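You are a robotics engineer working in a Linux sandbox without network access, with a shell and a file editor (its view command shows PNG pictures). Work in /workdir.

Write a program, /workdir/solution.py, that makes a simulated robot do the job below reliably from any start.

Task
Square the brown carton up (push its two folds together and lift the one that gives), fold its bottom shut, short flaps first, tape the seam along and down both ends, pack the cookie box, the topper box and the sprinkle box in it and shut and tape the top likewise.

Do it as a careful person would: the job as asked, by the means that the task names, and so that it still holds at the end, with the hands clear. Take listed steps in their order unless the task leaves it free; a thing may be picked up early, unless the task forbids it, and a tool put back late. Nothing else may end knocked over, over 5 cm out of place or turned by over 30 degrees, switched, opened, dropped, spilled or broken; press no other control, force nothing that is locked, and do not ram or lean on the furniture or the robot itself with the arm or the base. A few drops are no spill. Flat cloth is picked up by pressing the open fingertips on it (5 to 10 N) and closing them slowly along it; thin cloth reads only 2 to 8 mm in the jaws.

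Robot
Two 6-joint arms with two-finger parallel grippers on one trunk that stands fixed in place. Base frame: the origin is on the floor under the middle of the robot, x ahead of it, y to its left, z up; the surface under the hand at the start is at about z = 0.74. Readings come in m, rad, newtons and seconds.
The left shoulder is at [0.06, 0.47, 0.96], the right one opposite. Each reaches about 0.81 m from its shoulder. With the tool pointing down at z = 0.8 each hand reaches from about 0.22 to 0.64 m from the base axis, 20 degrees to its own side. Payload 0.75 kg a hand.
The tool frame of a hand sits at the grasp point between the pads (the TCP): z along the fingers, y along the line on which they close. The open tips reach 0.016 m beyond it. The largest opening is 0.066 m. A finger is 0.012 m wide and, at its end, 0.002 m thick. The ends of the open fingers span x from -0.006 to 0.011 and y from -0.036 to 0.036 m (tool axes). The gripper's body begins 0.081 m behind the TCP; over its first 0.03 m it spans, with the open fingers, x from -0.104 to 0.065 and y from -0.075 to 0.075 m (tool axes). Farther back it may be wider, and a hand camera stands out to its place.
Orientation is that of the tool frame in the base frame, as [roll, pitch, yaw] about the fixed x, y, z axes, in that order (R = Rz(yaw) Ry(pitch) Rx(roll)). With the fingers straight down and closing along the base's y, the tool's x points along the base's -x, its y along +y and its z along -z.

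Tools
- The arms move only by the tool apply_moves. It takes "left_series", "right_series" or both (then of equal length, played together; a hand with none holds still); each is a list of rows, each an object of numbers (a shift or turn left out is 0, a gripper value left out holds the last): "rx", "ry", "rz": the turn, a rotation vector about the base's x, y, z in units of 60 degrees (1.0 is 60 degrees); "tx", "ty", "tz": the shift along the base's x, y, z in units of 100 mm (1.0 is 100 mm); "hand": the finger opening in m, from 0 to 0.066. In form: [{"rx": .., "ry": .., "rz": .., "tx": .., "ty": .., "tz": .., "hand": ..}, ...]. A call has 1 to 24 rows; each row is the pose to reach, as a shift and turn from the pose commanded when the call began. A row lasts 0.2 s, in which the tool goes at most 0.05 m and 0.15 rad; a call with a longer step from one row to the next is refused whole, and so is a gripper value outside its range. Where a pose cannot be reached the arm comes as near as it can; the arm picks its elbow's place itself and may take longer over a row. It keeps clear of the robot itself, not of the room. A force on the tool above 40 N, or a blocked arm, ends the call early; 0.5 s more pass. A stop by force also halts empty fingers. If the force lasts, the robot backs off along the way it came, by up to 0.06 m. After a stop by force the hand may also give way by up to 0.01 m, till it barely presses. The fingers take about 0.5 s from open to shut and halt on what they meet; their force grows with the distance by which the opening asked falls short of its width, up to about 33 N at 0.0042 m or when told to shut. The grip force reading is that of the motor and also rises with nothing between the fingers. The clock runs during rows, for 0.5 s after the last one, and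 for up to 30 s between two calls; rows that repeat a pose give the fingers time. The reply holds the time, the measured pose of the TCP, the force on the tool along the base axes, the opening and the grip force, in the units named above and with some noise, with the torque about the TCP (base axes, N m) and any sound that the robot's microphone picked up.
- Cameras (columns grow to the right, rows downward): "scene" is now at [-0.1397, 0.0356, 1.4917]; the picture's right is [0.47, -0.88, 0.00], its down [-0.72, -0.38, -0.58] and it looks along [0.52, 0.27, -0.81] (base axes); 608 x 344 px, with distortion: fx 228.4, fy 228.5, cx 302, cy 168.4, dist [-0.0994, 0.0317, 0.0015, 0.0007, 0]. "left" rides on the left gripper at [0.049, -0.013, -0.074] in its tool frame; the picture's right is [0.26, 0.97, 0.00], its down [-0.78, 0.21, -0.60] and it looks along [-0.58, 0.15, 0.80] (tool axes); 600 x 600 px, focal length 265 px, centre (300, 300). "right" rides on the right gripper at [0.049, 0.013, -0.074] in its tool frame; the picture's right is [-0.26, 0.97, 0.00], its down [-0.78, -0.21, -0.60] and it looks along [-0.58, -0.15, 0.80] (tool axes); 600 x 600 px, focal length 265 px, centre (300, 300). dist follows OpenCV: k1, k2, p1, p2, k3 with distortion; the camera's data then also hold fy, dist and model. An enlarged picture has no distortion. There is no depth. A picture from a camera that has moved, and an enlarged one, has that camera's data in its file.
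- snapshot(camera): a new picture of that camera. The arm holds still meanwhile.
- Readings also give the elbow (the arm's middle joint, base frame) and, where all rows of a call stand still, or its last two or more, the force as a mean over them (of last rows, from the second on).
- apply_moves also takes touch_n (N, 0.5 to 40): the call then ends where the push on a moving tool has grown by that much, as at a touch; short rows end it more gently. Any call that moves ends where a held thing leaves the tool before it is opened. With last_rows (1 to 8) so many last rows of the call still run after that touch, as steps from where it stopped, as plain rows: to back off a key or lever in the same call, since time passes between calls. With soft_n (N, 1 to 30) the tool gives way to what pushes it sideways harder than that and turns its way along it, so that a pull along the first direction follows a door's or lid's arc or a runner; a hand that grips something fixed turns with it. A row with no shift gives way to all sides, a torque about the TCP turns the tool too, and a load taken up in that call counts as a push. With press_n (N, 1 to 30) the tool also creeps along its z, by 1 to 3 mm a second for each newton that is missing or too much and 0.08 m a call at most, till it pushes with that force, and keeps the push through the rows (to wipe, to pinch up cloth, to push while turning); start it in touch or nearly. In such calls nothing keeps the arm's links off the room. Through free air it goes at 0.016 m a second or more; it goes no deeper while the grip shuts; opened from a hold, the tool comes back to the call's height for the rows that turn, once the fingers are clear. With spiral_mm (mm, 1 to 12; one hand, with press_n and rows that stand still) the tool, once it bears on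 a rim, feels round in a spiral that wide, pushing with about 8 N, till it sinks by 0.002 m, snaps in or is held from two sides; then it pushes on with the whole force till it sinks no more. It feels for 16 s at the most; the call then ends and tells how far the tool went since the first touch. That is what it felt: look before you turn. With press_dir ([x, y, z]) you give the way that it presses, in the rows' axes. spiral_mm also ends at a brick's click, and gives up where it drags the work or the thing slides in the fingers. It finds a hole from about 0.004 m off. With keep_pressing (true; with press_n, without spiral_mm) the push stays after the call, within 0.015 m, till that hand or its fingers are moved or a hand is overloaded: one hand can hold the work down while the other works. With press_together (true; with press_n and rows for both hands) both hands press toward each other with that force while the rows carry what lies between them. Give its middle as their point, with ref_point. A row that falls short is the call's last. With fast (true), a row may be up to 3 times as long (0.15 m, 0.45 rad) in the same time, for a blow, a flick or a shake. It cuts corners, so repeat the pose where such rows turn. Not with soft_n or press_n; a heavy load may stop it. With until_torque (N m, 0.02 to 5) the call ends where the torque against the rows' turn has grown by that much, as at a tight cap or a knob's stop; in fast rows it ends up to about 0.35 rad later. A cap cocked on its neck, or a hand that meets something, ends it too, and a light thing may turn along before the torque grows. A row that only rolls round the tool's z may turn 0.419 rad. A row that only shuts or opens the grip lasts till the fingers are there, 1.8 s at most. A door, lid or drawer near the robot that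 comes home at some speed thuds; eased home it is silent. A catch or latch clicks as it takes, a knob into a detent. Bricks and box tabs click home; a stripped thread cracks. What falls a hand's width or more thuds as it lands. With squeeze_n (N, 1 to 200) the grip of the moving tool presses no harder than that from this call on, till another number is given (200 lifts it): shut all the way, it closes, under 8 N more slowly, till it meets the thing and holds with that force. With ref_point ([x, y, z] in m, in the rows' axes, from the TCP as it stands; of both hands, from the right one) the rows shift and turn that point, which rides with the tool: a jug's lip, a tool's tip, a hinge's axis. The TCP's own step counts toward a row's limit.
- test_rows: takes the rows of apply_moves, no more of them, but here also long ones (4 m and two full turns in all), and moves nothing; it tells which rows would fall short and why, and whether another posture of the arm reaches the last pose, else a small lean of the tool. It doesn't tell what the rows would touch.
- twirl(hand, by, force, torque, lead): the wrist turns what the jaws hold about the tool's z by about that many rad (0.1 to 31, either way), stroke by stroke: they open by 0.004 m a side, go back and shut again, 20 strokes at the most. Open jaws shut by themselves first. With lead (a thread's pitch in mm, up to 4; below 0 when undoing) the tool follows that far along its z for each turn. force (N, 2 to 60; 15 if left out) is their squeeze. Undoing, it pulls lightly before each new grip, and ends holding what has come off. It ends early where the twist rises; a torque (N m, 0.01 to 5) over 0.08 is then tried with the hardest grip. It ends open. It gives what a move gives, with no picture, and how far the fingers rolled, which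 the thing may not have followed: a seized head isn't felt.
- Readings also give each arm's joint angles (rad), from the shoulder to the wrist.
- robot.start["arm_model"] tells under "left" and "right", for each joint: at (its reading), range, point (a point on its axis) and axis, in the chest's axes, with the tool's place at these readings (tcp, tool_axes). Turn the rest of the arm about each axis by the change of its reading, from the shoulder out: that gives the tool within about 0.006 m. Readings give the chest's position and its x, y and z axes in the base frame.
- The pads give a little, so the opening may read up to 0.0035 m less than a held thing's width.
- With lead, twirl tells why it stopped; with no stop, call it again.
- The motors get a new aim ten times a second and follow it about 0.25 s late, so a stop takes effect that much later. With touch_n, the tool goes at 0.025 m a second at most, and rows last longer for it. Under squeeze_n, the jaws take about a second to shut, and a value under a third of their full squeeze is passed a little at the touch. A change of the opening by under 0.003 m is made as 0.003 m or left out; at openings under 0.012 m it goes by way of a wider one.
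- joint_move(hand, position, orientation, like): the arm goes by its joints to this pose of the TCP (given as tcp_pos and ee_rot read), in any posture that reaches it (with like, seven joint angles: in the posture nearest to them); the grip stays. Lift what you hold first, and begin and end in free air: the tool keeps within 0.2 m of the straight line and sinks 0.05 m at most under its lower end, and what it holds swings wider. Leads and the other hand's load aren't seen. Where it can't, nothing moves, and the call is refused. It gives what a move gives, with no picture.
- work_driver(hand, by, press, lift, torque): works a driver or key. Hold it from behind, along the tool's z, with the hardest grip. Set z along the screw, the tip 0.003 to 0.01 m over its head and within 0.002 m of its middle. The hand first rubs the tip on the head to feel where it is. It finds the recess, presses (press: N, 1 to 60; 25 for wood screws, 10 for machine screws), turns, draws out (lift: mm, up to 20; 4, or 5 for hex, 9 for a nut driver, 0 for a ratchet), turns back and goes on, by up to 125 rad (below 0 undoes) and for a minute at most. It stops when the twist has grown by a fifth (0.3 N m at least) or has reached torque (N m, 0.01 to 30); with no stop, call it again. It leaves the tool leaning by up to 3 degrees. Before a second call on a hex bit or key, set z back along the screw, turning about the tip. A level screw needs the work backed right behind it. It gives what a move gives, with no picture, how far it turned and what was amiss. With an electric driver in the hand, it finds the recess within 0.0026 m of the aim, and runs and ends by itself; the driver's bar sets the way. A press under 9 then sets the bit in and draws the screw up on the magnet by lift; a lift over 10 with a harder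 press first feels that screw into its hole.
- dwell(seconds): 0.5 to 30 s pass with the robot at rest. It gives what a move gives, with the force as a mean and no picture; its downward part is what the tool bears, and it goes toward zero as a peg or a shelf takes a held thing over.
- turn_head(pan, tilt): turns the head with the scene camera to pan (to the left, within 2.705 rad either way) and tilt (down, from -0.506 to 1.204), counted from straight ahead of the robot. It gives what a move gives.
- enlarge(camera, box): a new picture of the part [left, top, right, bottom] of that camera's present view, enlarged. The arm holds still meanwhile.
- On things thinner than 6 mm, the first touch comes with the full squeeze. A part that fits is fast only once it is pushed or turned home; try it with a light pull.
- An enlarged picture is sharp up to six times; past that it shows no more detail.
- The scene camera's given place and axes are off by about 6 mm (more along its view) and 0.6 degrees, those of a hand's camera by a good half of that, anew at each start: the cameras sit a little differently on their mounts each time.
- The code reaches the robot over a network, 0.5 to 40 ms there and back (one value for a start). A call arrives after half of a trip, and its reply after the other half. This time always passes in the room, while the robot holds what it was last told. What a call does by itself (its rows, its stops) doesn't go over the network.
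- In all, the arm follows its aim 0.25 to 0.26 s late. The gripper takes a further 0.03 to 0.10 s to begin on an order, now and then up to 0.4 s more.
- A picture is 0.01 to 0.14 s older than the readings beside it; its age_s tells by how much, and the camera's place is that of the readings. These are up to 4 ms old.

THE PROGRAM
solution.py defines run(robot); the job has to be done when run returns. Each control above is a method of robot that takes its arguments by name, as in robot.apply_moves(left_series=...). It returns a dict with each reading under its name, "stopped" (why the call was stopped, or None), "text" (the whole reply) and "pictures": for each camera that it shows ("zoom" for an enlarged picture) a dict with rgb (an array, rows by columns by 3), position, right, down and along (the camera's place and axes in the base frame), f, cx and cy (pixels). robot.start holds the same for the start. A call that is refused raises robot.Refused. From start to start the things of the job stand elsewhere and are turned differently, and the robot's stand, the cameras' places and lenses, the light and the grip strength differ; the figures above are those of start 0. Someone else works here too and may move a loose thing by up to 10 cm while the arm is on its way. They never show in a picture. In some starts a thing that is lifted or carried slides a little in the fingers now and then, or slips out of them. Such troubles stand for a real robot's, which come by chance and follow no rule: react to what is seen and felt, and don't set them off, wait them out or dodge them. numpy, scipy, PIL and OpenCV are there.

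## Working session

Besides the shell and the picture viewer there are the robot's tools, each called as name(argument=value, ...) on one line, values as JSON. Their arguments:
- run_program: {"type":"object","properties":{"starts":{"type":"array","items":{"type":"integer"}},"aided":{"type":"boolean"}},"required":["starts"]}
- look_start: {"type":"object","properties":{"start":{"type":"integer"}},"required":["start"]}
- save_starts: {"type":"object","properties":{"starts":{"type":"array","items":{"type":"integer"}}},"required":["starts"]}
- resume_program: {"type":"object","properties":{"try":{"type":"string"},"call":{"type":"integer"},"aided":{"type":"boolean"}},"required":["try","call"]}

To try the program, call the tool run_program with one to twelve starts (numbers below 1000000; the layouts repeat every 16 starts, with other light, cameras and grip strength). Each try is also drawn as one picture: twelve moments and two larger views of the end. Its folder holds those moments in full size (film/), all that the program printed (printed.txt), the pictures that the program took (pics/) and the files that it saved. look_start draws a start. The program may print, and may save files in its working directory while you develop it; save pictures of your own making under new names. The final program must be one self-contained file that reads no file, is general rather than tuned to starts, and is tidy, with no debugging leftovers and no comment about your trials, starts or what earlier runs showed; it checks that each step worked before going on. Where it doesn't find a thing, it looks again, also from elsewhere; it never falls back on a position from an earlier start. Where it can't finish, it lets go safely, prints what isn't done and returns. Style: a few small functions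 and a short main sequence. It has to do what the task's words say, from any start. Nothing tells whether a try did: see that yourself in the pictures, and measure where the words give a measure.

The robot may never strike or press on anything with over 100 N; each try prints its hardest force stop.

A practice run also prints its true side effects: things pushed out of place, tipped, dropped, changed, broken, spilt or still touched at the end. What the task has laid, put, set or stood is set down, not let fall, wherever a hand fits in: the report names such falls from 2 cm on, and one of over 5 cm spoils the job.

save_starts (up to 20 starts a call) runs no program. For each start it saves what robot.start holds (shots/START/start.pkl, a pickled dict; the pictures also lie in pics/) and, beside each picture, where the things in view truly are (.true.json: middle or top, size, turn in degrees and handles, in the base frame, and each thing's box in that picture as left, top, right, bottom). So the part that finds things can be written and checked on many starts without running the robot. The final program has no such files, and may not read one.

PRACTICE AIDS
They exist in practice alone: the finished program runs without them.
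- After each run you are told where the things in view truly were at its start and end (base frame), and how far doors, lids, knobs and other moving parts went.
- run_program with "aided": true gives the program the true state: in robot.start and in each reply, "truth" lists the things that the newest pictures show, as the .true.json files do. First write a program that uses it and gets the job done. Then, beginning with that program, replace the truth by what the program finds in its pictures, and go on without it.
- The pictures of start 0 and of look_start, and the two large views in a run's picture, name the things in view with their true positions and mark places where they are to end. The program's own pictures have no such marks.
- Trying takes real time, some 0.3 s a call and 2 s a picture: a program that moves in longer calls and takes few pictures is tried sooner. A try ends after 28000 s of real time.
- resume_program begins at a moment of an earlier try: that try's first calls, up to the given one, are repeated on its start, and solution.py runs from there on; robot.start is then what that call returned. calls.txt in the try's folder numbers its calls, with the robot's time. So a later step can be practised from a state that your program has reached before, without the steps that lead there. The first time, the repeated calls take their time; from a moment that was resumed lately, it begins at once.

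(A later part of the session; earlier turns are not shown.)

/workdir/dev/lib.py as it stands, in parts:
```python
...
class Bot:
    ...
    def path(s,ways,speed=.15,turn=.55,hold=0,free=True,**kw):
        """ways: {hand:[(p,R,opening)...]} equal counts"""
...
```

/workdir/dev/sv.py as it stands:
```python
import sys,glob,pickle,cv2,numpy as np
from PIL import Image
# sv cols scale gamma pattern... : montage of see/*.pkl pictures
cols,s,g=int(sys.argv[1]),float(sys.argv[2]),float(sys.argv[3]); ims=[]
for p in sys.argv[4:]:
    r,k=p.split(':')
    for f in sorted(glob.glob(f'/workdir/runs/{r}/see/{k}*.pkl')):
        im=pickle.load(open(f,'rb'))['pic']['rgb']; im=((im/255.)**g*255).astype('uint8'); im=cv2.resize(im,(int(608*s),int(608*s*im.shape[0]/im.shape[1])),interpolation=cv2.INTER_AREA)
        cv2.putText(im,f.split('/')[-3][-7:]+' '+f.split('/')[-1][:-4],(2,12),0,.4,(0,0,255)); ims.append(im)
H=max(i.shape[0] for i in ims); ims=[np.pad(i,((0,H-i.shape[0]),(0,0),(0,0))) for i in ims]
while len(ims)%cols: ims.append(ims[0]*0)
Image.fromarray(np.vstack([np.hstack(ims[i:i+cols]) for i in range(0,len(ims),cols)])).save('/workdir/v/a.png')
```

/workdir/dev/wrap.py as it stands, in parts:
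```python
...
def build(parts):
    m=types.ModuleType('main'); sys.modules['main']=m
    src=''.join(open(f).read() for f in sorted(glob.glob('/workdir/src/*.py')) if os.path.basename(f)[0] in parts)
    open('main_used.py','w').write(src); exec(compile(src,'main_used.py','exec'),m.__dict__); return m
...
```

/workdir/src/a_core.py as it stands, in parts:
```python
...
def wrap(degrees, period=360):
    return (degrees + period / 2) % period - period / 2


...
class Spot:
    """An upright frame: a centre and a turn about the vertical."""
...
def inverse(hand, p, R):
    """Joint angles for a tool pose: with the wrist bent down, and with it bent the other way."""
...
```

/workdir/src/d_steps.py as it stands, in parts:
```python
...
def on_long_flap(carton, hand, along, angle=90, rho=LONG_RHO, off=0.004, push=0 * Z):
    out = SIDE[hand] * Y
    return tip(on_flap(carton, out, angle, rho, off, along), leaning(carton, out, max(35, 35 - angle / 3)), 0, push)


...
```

```bash
cd /workdir; for s in 19 22 25; do echo "--- $s"; sed -n '/== gun/,$p' runs/060_start$s/log.txt | grep -v "^\[.*s\] bottom shut" | cut -c1-140; done; echo; sed -n '/== gun /,/== flip/p' runs/060_start16/log.txt | cut -c1-150
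```

```text
--- 19
== gun call 98 t=169 rt=397
 see[99] carton bottom shut [382 10] -28 skew2 fl0,0 q0.96 err[0 4]0.2
 see[104] gun@right [425 -273]1 q0.94 err[5 11]2.2
[106 179s] gun gripped: Bb90 Bw88 fb90 ft1 lb94 lt1 lw92 rb94 c=[382 7 865] y-28 t1 l[-1 -3 -1]w60 r[2 -1 1]w23 
== far call 108 t=184 rt=444
 see[114] roller err[-6 -1] -2 -2 q0.75
[114] felt top [85 62 -35] true[86 -47 62] cant[0 0] lag[0 2 -1] sh[0 -45 3] Tq0.54 w21.8 c[0 -3 0]-0 g[-52 -2 -13] 
[120] roll [125 2 -52] true[125 4 4] cant[1 0] lag[1 1 -4] sh[-1 7 3] Tq-0.65 w21.8 c[0 -3 0]0 rip g[-54 -1 -13] 
[121] roll [125 35 -52] true[124 1 29] cant[1 1] lag[2 2 1] sh[-3 7 3] Tq-0.82 w22.1 c[0 -3 0]0 rip g[-53 0 -13] 
[122] far top [125 50 -49] true[123 0 38] cant[1 1] lag[3 4 6] sh[-5 7 3] Tq-0.77 w22.4 c[0 -3 0]0 rip g[-53 1 -12] 
[123] far top [125 62 -49] true[122 0 48] cant[1 1] lag[1 5 6] sh[-8 7 3] Tq-0.98 w22.6 c[0 -3 0]0 g[-52 2 -12] 
[124] far top [125 74 -49] true[85 8 68] cant[4 1] lag[40 -4 -2] sh[-9 7 3] Tq-0.18 w22.4 c[-1 -2 0]0 rip g[-52 2 -12] 
== along call 125 t=205 rt=509
 see[130] roller err[-4 3] -1 3 q0.68
[130] felt top [95 62 0] true[99 12 63] cant[0 -3] lag[0 1 -1] sh[-5 7 5] Tq0.15 w21.8 c[-2 -1 0]0 g[-49 -2 -13] 
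[133] roll [105 62 0] true[125 -16 40] cant[-1 1] lag[-15 13 23] sh[-4 -8 5] Tq-0.13 w21.8 c[-2 -1 0]0 g[-49 -1 -13] 
FAILED along Trouble('the roller has left the face of the carton') ['along:14', 'tape_along:1203', 'roll:1171']
[133 213s] fail: Bb90 Bw90 fb90 lb94 lt1 lw90 rb94 rw90 c=[380 10 864] y-28 t0 l[-2 -3 0]w60 r[-7 9 23]w22 
--- 22
== gun call 128 t=229 rt=517
 see[129] carton bottom shut [400 11] -25 skew2 fl-0,-0 q0.97 err[2 2]0.8
 see[134] gun@right [548 -326]10 q0.88 err[17 6]2.1
[136 239s] gun gripped: Bb90 Bt-1 Bw88 fb89 ft2 lb94 lw92 rb93 c=[398 9 864] y-25 t0 l[-4 -2 -4]w60 r[-1 1 0]w27 
 see[140] gun [541 -337]8 q0.91 err[9 0]0.1
 see[144] gun@right [549 -329]11 q0.86 err[18 7]2.6
[146 254s] gun gripped: Bb90 Bt-1 Bw88 fb89 ft2 lb94 lw92 rb93 c=[398 9 864] y-25 t0 l[-4 -2 -4]w60 r[1 2 0]w27 
 see[150] gun [541 -339]9 q0.92 err[9 1]-0.4
 see[154] gun@right [549 -331]11 q0.85 err[18 8]1.6
[156 270s] gun gripped: Bb90 Bt-1 Bw88 fb89 ft2 lb94 lw92 rb93 c=[398 9 865] y-25 t0 l[-4 -2 -4]w60 r[1 2 0]w21 
== far call 158 t=276 rt=663
 see[164] roller err[-3 -8] -0 -5 q0.73
[164] felt top [85 62 -35] true[86 -55 61] cant[1 2] lag[-3 2 -2] sh[0 -45 9] Tq0.59 w21.0 c[-2 -2 0]-1 g[-43 -2 -15] 
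  ?? 166 right wrist 0.586 [ 0.695 -0.09   0.979]
  ?? 167 right wrist 0.586 [ 0.695 -0.09   0.961]
[170] roll [125 2 -52] true[126 14 7] cant[2 1] lag[0 -1 -7] sh[5 22 9] Tq-0.73 w21.0 c[-3 -1 0]-1 rip g[-42 -3 -16] 
[171] roll [125 35 -52] true[125 11 38] cant[3 1] lag[2 -1 -6] sh[5 22 9] Tq-0.81 w21.0 c[-3 -1 0]-1 rip g[-42 -2 -15] 
[172] far top [125 50 -49] true[126 10 42] cant[3 2] lag[1 2 3] sh[4 22 9] Tq-0.80 w21.0 c[-2 -2 0]-1 g[-42 -1 -15] 
[173] far top [125 62 -49] true[85 18 68] cant[5 2] lag[42 -11 -9] sh[2 22 9] Tq-0.17 w21.3 c[-3 1 0]0 rip g[-42 -2 -15] 
== along call 174 t=296 rt=734
 see[179] roller err[3 -3] -0 -2 q0.69
[179] felt top [95 62 0] true[107 8 62] cant[-1 2] lag[-4 1 -2] sh[4 22 11] Tq0.16 w21.0 c[-3 1 0]0 g[-42 -1 -13] 
[182] roll [105 62 0] true[126 -8 42] cant[-2 4] lag[-24 13 20] sh[-8 16 11] Tq-0.25 w20.6 c[-3 1 0]0 g[-42 -1 -14] 
FAILED along Trouble('the roller has left the face of the carton') ['along:14', 'tape_along:1203', 'roll:1171']
[182 304s] fail: Bb90 Bw90 fb90 ft1 lb94 lw90 rb93 rw90 c=[397 12 864] y-24 t0 l[-5 -2 -3]w60 r[-14 12 19]w21 
--- 25
== gun call 92 t=160 rt=353
 see[93] carton bottom shut [374 7] -27 skew3 fl0,-0 q0.96 err[-5 0]-0.5
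 see[98] gun@right [465 -321]5 q0.86 err[9 2]1.2
[100 170s] gun gripped: Bb90 Bw88 fb90 ft1 lb94 lw92 rb94 c=[379 8 864] y-27 t0 l[-3 0 -6]w59 r[0 0 1]w27 
 see[104] gun [455 -328]3 q0.94 err[-1 -2]-1.1
 see[108] gun@right [465 -324]6 q0.86 err[9 2]2.2
[110 187s] gun gripped: Bb90 Bw88 fb90 ft1 lb94 lw92 rb94 c=[379 8 864] y-27 t0 l[-3 -1 -6]w60 r[-1 0 1]w27 
 see[114] gun [455 -331]4 q0.94 err[-1 -2]-1.3
 see[118] gun@right [465 -326]6 q0.86 err[9 2]1.1
[120 203s] gun gripped: Bb90 Bw88 fb90 ft1 lb94 lw92 rb94 c=[379 8 864] y-27 t0 l[-3 -1 -6]w60 r[1 0 0]w27 
 see[124] gun [456 -334]5 q0.94 err[-1 -1]-1.5
 see[128] gun@right [465 -330]7 q0.87 err[9 2]1.0
[130 220s] gun gripped: Bb90 Bw88 fb90 ft1 lb94 lw92 rb94 c=[379 8 864] y-27 t0 l[-3 -1 -6]w60 r[0 0 0]w27 
FAILED gun Trouble('the handle of the gun does not come between the fingers') ['g:11', 'fetch_gun:1101']
[133 229s] fail: Bb90 Bw88 fb90 ft1 lb94 lw92 rb94 c=[379 8 864] y-27 t0 l[-3 -1 -6]w60 

== gun call 92 t=163 rt=398
 see[93] carton bottom shut [374 9] -28 skew1 fl-0,-0 q0.98 err[-3 1]-0.3
[93 163s] bottom shut: Bb90 Bw88 fb90 lb94 lt1 lw92 rb94 c=[376 9 864] y-28 t0 l[-2 -2 -1]w60 
 see[98] gun@right [490 -304]42 q0.76 err[20 -9]21.9
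 see[105] gun@right [489 -304]39 q0.74 err[19 -8]19.4
 see[105] gun@right [481 -296]20 q0.85 err[14 2]0.3
[107 187s] gun gripped: Bb90 Bw88 fb90 lb94 lt1 lw92 rb94 rw92 c=[376 9 864] y-28 t0 l[-2 -2 -1]w60 r[0 -1 0]w23 
== far call 109 t=193 rt=487
 see[115] roller err[-8 -6] -1 -2 q0.74
[115] felt top [85 62 -35] true[85 -44 61] cant[-1 0] lag[-2 0 -2] sh[0 -45 5] Tq0.44 w22.0 c[2 0 0]0 g[-49 -6 -6] 
[121] roll [125 2 -52] true[126 4 9] cant[0 0] lag[1 -1 -8] sh[3 4 5] Tq-0.72 w22.0 c[2 0 0]1 g[-50 -4 -6] 
[122] roll [125 35 -52] true[125 4 35] cant[0 1] lag[1 -1 -3] sh[2 4 5] Tq-0.76 w22.0 c[2 0 0]1 rip g[-50 -5 -6] 
[123] far top [125 50 -49] true[125 0 42] cant[0 1] lag[2 2 2] sh[0 4 5] Tq-0.79 w22.0 c[2 0 0]1 g[-50 -3 -5] 
[124] far top [125 62 -49] true[100 4 64] cant[3 1] lag[24 -3 -8] sh[-2 4 5] Tq-0.05 w22.4 c[2 0 0]1 rip g[-49 -3 -4] 
== along call 125 t=212 rt=552
 see[130] roller err[-5 -3] -3 -0 q0.71
[130] felt top [95 62 0] true[101 6 62] cant[-1 0] lag[-3 0 -2] sh[0 4 8] Tq0.18 w22.0 c[3 0 0]0 g[-45 -3 -6] 
[133] roll [105 62 0] true[109 -1 61] cant[0 1] lag[-6 1 1] sh[-4 0 8] Tq0.30 w22.0 c[3 0 0]0 g[-44 -4 -5] 
[134] roll [70 62 0] true[78 -3 62] cant[-1 1] lag[-11 4 0] sh[-4 0 8] Tq0.13 w21.6 c[3 0 0]0 rip g[-45 -4 -6] 
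[135] roll [37 62 0] true[47 -3 61] cant[-1 1] lag[-11 4 0] sh[-4 0 8] Tq0.14 w21.6 c[2 0 0]0 rip g[-45 -4 -6] 
[136] roll [5 62 0] true[15 -3 61] cant[-1 1] lag[-10 3 0] sh[-4 0 8] Tq0.15 w21.6 c[2 0 0]0 rip g[-45 -5 -6] 
[138] roll [-25 62 8] true[-18 -5 62] cant[-1 2] lag[-6 4 0] sh[-4 0 8] Tq0.05 w21.6 c[3 0 0]0 rip g[-44 -6 -5] 
[139] roll [-55 62 8] true[-48 -4 62] cant[-1 2] lag[-6 4 0] sh[-4 0 8] Tq0.00 w21.6 c[3 0 0]0 rip g[-44 -6 -6] 
[140] roll [-85 62 8] true[-81 0 62] cant[0 1] lag[-2 1 0] sh[-4 0 8] Tq0.13 w21.6 c[3 0 0]0 rip g[-44 -6 -6] 
[141] near top [-125 62 8] true[-122 0 54] cant[0 2] lag[0 1 7] sh[-4 0 8] Tq0.29 w21.6 c[3 0 0]0 rip g[-43 -7 -6] 
== near call 142 t=235 rt=636
  !! 143 None {'heard': 'snap'}
 see[147] roller err[9 2] 4 -0 q0.79
[147] felt top [-75 62 80] true[-67 1 60] cant[-1 0] lag[-1 0 -2] sh[-4 0 2] Tq-0.44 w21.6 c[3 0 0]0 rip g[-39 2 -7] 
[155] roll [-125 46 80] true[-125 -5 48] cant[-3 0] lag[-2 -2 -4] sh[-12 -4 2] Tq0.58 w22.0 c[3 0 0]0 g[-40 2 -5] 
[156] roll [-125 25 80] true[-122 -4 51] cant[-2 -2] lag[-3 -5 -24] sh[-11 -4 2] Tq-0.77 w22.0 c[3 0 0]0 rip g[-41 5 -4] 
[157] roll [-125 8 80] true[-124 -5 45] cant[-2 -2] lag[2 -5 -26] sh[-8 -4 2] Tq-0.90 w23.2 c[3 0 0]0 g[-41 9 -4] 
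  !! 159 None {'heard': 'snap'}
[161] cut [-130 8 30] true[-130 -12 2] cant[-1 3] lag[3 1 0] sh[-5 -4 2] Tq0.71 w22.0 c[3 0 0]0 g[-42 -6 -4] 
 see[170] carton bottom shut [373 9] -28 skew2 fl-0,0 q0.98 err[-3 0]-0.3
[170 280s] bottom shut: Bb90 Bw88 lb94 lw92 c=[376 9 864] y-28 t0 
 see[174] tape@right far [10 11 12 14 14] near[-1 0 8 26 28] seam[49 50 50 51 51 52 52 52 52 53 54 54 55 55 55 56 55 56 57 57 56]
 see[175] gun [471 -313]19 q0.94 err[-1 0]-0.5
== flip call 175 t=287 rt=811
```

```bash
cd /workdir; sed -n '/== flip/,$p' runs/060_start16/log.txt | sed 's/Bb90 //; s/fb90 //; s/lb90 //;s/rb90 //' | cut -c1-150; ls runs/060_start25/see | tail -14 | tr '\n' ' '; python dev/sv.py 3 0.8 0.7 060_start25:098 060_start19:104 060_start16:098 060_start16:172 060_start16:171 060_start16:174
```

```text
== flip call 175 t=287 rt=811
 see[176] carton bottom shut [373 9] -28 skew2 fl-0,0 q0.98 err[-3 0]-0.4
[176 287s] bottom shut: Bw88 lb94 lw92 c=[376 9 864] y-28 t0 
[180 296s] squeezed: Bw88 lb94 lt1 lw92 rb94 rw92 c=[377 10 864] y-28 t0 l[1 0 1]w0 r[-2 -3 -3]w0 
[181 298s] lifted: Bw88 lb94 lt1 lw92 rb93 rw92 c=[406 -10 939] y-26 t59 l[3 0 1]w0 r[-5 2 -3]w0 
[182 300s] rolled: Bw88 lb93 lt1 lw92 rb92 rw92 c=[392 -6 929] y-26 t78 l[-1 -1 2]w0 r[-3 0 -3]w0 
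[183 303s] lowered: Bw88 lb92 lt1 lw92 rb92 rw92 c=[412 -17 854] y-27 t90 l[1 3 -3]w0 r[-1 2 -2]w0 
== upright call 186 t=311 rt=865
 see[187] carton on end [410 -18] -27 skew-0 fl-0,0 q0.94 err[-2 -1]0.2
[187 311s] on end: lt1 c=[412 -17 853] y-27 t90 
[190 317s] pinched: Bw88 lb92 lw92 rb92 rt1 rw92 c=[412 -18 855] y-27 t90 r[1 -1 0]w2 
[191 320s] swung: Bw88 ft-2 lb91 lw92 rb91 rt1 rw92 c=[384 -1 805] y-27 t3 r[-3 2 2]w2 
== splay call 195 t=326 rt=905
 see[196] carton upright [383 3] -28 skew0 fl2,0 q0.98 err[-1 1]0.5
[196 326s] upright: rt1 c=[385 2 790] y-28 t0 spr[217 -79 -32] 
[198 333s] inside: Bw88 lb91 lw92 rb91 rt1 rw92 c=[385 2 790] y-27 t0 l[0 0 0]w0 r[0 1 0]w0 
[199 338s] splayed: Bt-93 Bw88 ft-90 lb91 lw92 rt1 rw92 c=[380 -6 790] y-28 t0 l[2 1 4]w0 r[1 -5 -3]w0 
== cookie call 201 t=343 rt=947
 see[202] cookie [531 314]165 q0.96 err[-1 -2]0.8
 see[203] carton upright [379 -6] -29 skew0 fl-51,-47 q0.98 err[-2 0]-0.0
[203 343s] upright: Bt-50 ft-48 rt1 c=[381 -7 790] y-29 t0 spr[217 -66 -32] 
 see[205] cookie@left [530 310]165 q0.78 err[-2 3]0.8
[207 349s] astride: Bt-50 Bw88 ft-48 rw92 c=[382 -6 790] y-28 t0 l[1 0 1]w66 coo[-0.7 -1.5 25.9] 
[209 352s] gripped: Bt-50 Bw88 ft-48 rw92 c=[382 -6 790] y-28 t0 l[-1 1 1]w55 coo[1.4 2.8 15.4] 
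  ?? 211 left wrist 0.585 [0.385 0.004 0.9  ]
[211 359s] over: Bt-50 Bw88 ft-48 lb91 lw92 rt1 rw92 c=[382 -6 790] y-29 t0 l[0 1 0]w55 coo[-1 11 94] spr[216 -69 -32] 
[213 362s] set down: Bt-50 Bw88 ft-48 lb91 lw92 rt1 rw92 c=[382 -6 790] y-29 t0 l[0 -1 2]w55 coo[-50 1 -19] spr[217 -69 -32] 
  ?? 215 left wrist 0.585 [0.344 0.013 0.804]
== topper call 218 t=371 rt=1026
 see[220] carton upright [380 -6] -29 skew-0 fl-50,-48 q0.97 err[-2 0]0.4
[220 371s] upright: Bt-50 ft-48 rt1 c=[381 -6 790] y-29 t0 coo[-53 2 -24] spr[217 -66 -32] 
 see[222] topper@left [590 383]1 q0.75 err[0 4]0.5
[224 376s] astride: Bt-50 Bw88 ft-48 c=[382 -6 790] y-29 t0 l[1 -1 1]w66 top[1.1 -2.3 23.7] 
[226 379s] gripped: Bt-50 Bw88 ft-48 c=[382 -6 790] y-29 t0 l[2 -1 2]w49 top[1.3 3.7 11.5] 
[228 386s] over: Bt-50 Bw88 ft-48 lb91 lw92 rt1 rw92 c=[382 -6 790] y-29 t0 l[-1 1 0]w49 coo[-53 2 -24] top[-1 12 94] spr[217 -69 -32] 
  ?? 229 left wrist 0.588 [ 0.385 -0.002  0.889]
  ?? 230 left wrist 0.592 [ 0.397 -0.016  0.784]
[230 389s] set down: Bt-50 Bw88 ft-48 lw92 rt1 rw92 c=[382 -6 790] y-29 t0 l[-1 0 1]w49 coo[-53 2 -24] top[19 2 -26] spr[217 -69 -32] 
  ?? 231 left wrist 0.591 [ 0.397 -0.016  0.778]
  ?? 232 left wrist 0.592 [ 0.397 -0.016  0.794]
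== sprinkle call 235 t=398 rt=1093
 see[237] carton upright [380 -6] -29 skew-0 fl-50,-48 q0.93 err[-2 0]0.1
[237 398s] upright: Bt-50 ft-48 rt1 c=[381 -6 790] y-29 t0 coo[-55 1 -24] top[17 3 -27] spr[217 -67 -32] 
 see[239] sprink@right [528 -166]-167 q0.81 err[-10 6]-0.1
[241 403s] astride: Bt-50 Bw88 ft-48 lw92 c=[382 -6 790] y-28 t0 r[1 2 2]w66 spr[-3.7 1.7 24. ] 
[243 406s] gripped: Bt-50 Bw88 ft-48 lw92 c=[382 -6 790] y-28 t0 r[-4 -2 -1]w46 spr[3.4 -4.1 15.3] 
[245 411s] over: Bt-50 Bw88 ft-48 lw92 rt1 rw92 c=[382 -6 790] y-28 t0 r[-1 2 1]w46 coo[-55 2 -24] top[17 3 -27] spr[6 -21 91] 
[247 414s] set down: Bt-50 Bw88 ft-48 lw92 rt1 rw92 c=[382 -6 790] y-28 t0 r[0 -1 -2]w46 coo[-55 2 -24] top[17 3 -27] spr[-37 -6 18] 
== shut_top call 252 t=420 rt=1146
 see[253] carton upright [379 -6] -29 skew0 fl-49,-48 q0.92 err[-3 0]0.1
[253 420s] upright: Bt-50 ft-48 rt1 c=[381 -6 790] y-29 t0 coo[-55 1 -24] top[17 3 -27] spr[-40 -7 13] 
[255 426s] short shut: Bt-51 Bw88 ft-48 lt96 lw92 rt91 rw92 c=[380 -5 790] y-29 t0 l[1 3 -3]w0 r[-11 10 -3]w0 
[258 437s] far tucked: Bt-55 Bw88 ft-48 lt150 lw92 rt99 rw92 c=[383 -3 790] y-28 t0 l[1 1 2]w0 r[2 -7 -4]w0 
[259 439s] far free: Bt-55 Bw88 ft-48 lt90 lw92 rt99 rw92 c=[383 -3 790] y-28 t0 l[1 1 2]w0 r[-3 -1 -5]w0 coo[-55 2 -24] top[18 2 -27] spr[-40 -7 13] 
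  !! 260 None {'right hand out of reach, approached as far as the arm can': "row 7 (row 7: the arm can't take that pose from this posture; short by 0.
FAILED shut_top Trouble('right hand out of reach, approached as far as the arm can') ['shut_top:1391', 'fold_long_flap:1016', 'go:258', 'move:251']
[260 442s] fail: Bt-55 Bw88 ft-48 lt90 lw92 rt99 rw92 c=[383 -3 790] y-28 t0 l[0 0 0]w0 r[0 0 0]w0 
065_tuck_z.pkl 071_swing_z.pkl 078_swing_z.pkl 079_shut_bottom_z.pkl 093_gun_z.pkl 094_gun_z.pkl 098_gun_r.pkl 104_gun_z.pkl 108_gun_r.pkl 114_gun_z.pkl 118_gun_r.pkl 124_gun_z.pkl 128_gun_r.pkl 134_fail_z.pkl 
```

View /workdir/v/a.png

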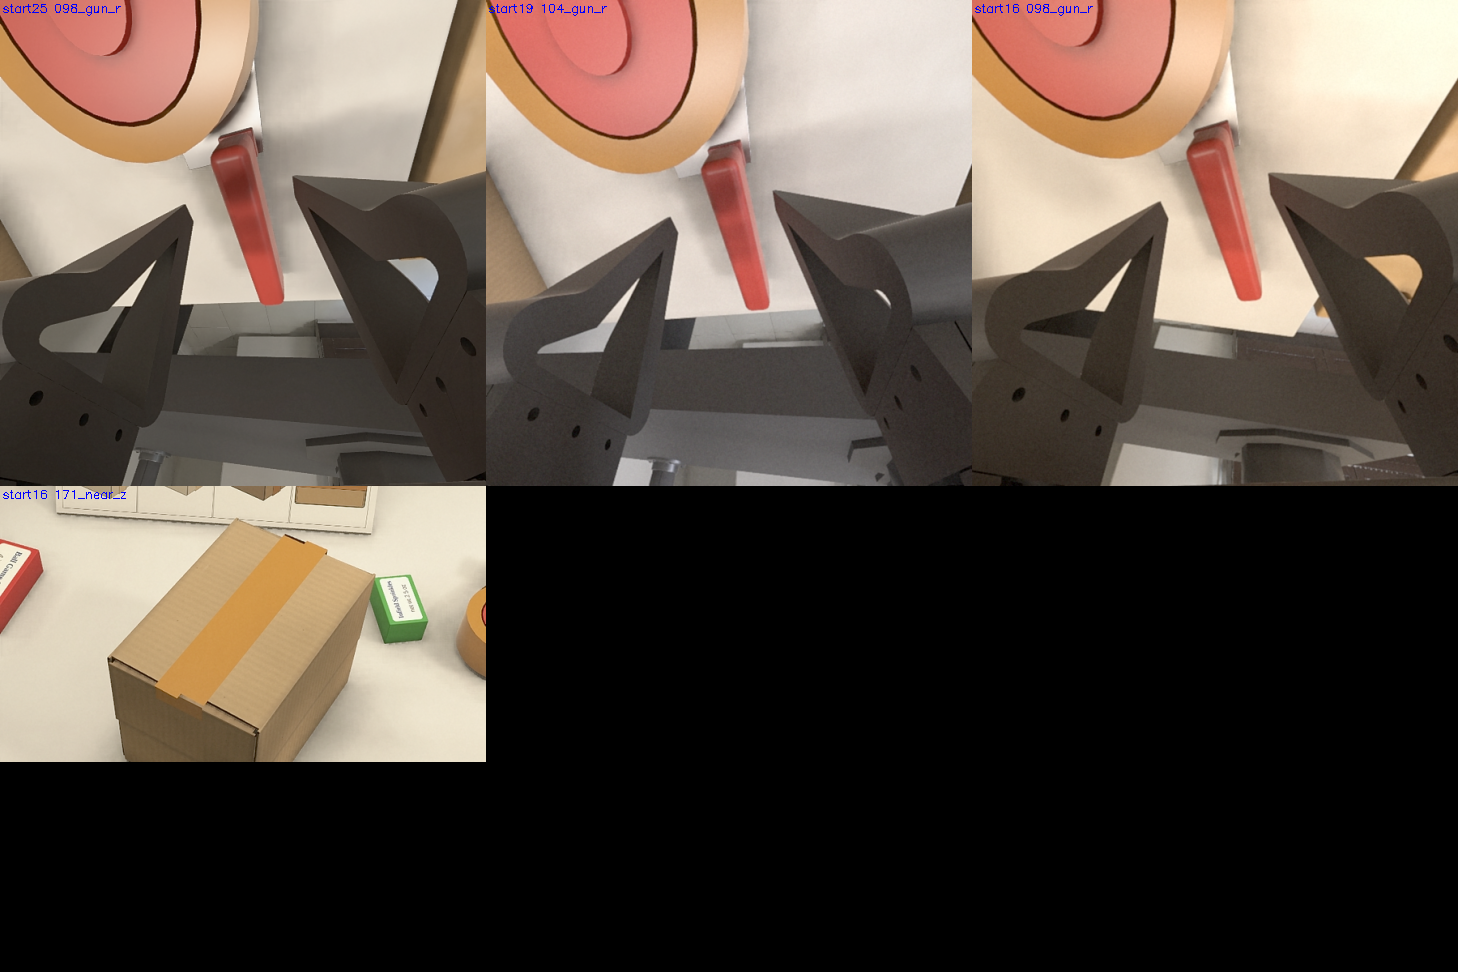

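```bash
cd /workdir; cat > /tmp/t.py <<'EOF'
import sys; sys.path.insert(0,'/workdir/dev'); import os; os.chdir('/tmp'); import wrap, numpy as np
m=wrap.build('abcdefg'); globals().update(m.__dict__)
for yaw in (-20,-29):
  c=Spot(vec(.379,-.006,.79),yaw)
  for w in [on_long_flap(c,'right',HOLD_AT+.04,a,.125,.03) for a in (-30,-60)]+[on_long_flap(c,'right',HOLD_AT+.04,-60,off=.025)]:
    print(yaw,w.p,inverse('right',w.p,w.R)[0], w.p-WRIST*w.R[:,2])
EOF
python /tmp/t.py; grep "^260\|^ *260" runs/060_start16/calls.txt | cut -c1-300; python dev/sv.py 4 0.6 0.8 060_start16:172 060_start16:173 060_start16:21[56] 060_start16:23[23] 060_start16:2[45][09] 060_start16:261
```

```text
-20 [ 0.289 -0.161  0.943] [ 0.775 -0.152  2.374  1.048  0.36   0.225] [ 0.24  -0.293  1.084]
-20 [ 0.276 -0.195  0.884] [ 0.648 -0.014  2.651  2.201  0.583 -1.073] [ 0.22  -0.349  0.998]
-20 [ 0.3  -0.13  0.85] [ 0.792  0.254  2.446  2.468  0.579 -1.239] [ 0.244 -0.284  0.964]
-29 [ 0.266 -0.145  0.943] [ 0.974 -0.179  2.402  0.443  0.15   1.068] [ 0.197 -0.268  1.084]
-29 [ 0.248 -0.177  0.884] [ 0.945 -0.054  2.704  2.927  0.475 -1.448] [ 0.169 -0.32   0.998]
-29 [ 0.281 -0.116  0.85 ] [ 0.978  0.241  2.473  3.002  0.535 -1.5  ] [ 0.202 -0.259  0.964]
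260 441.6 s apply_moves
```

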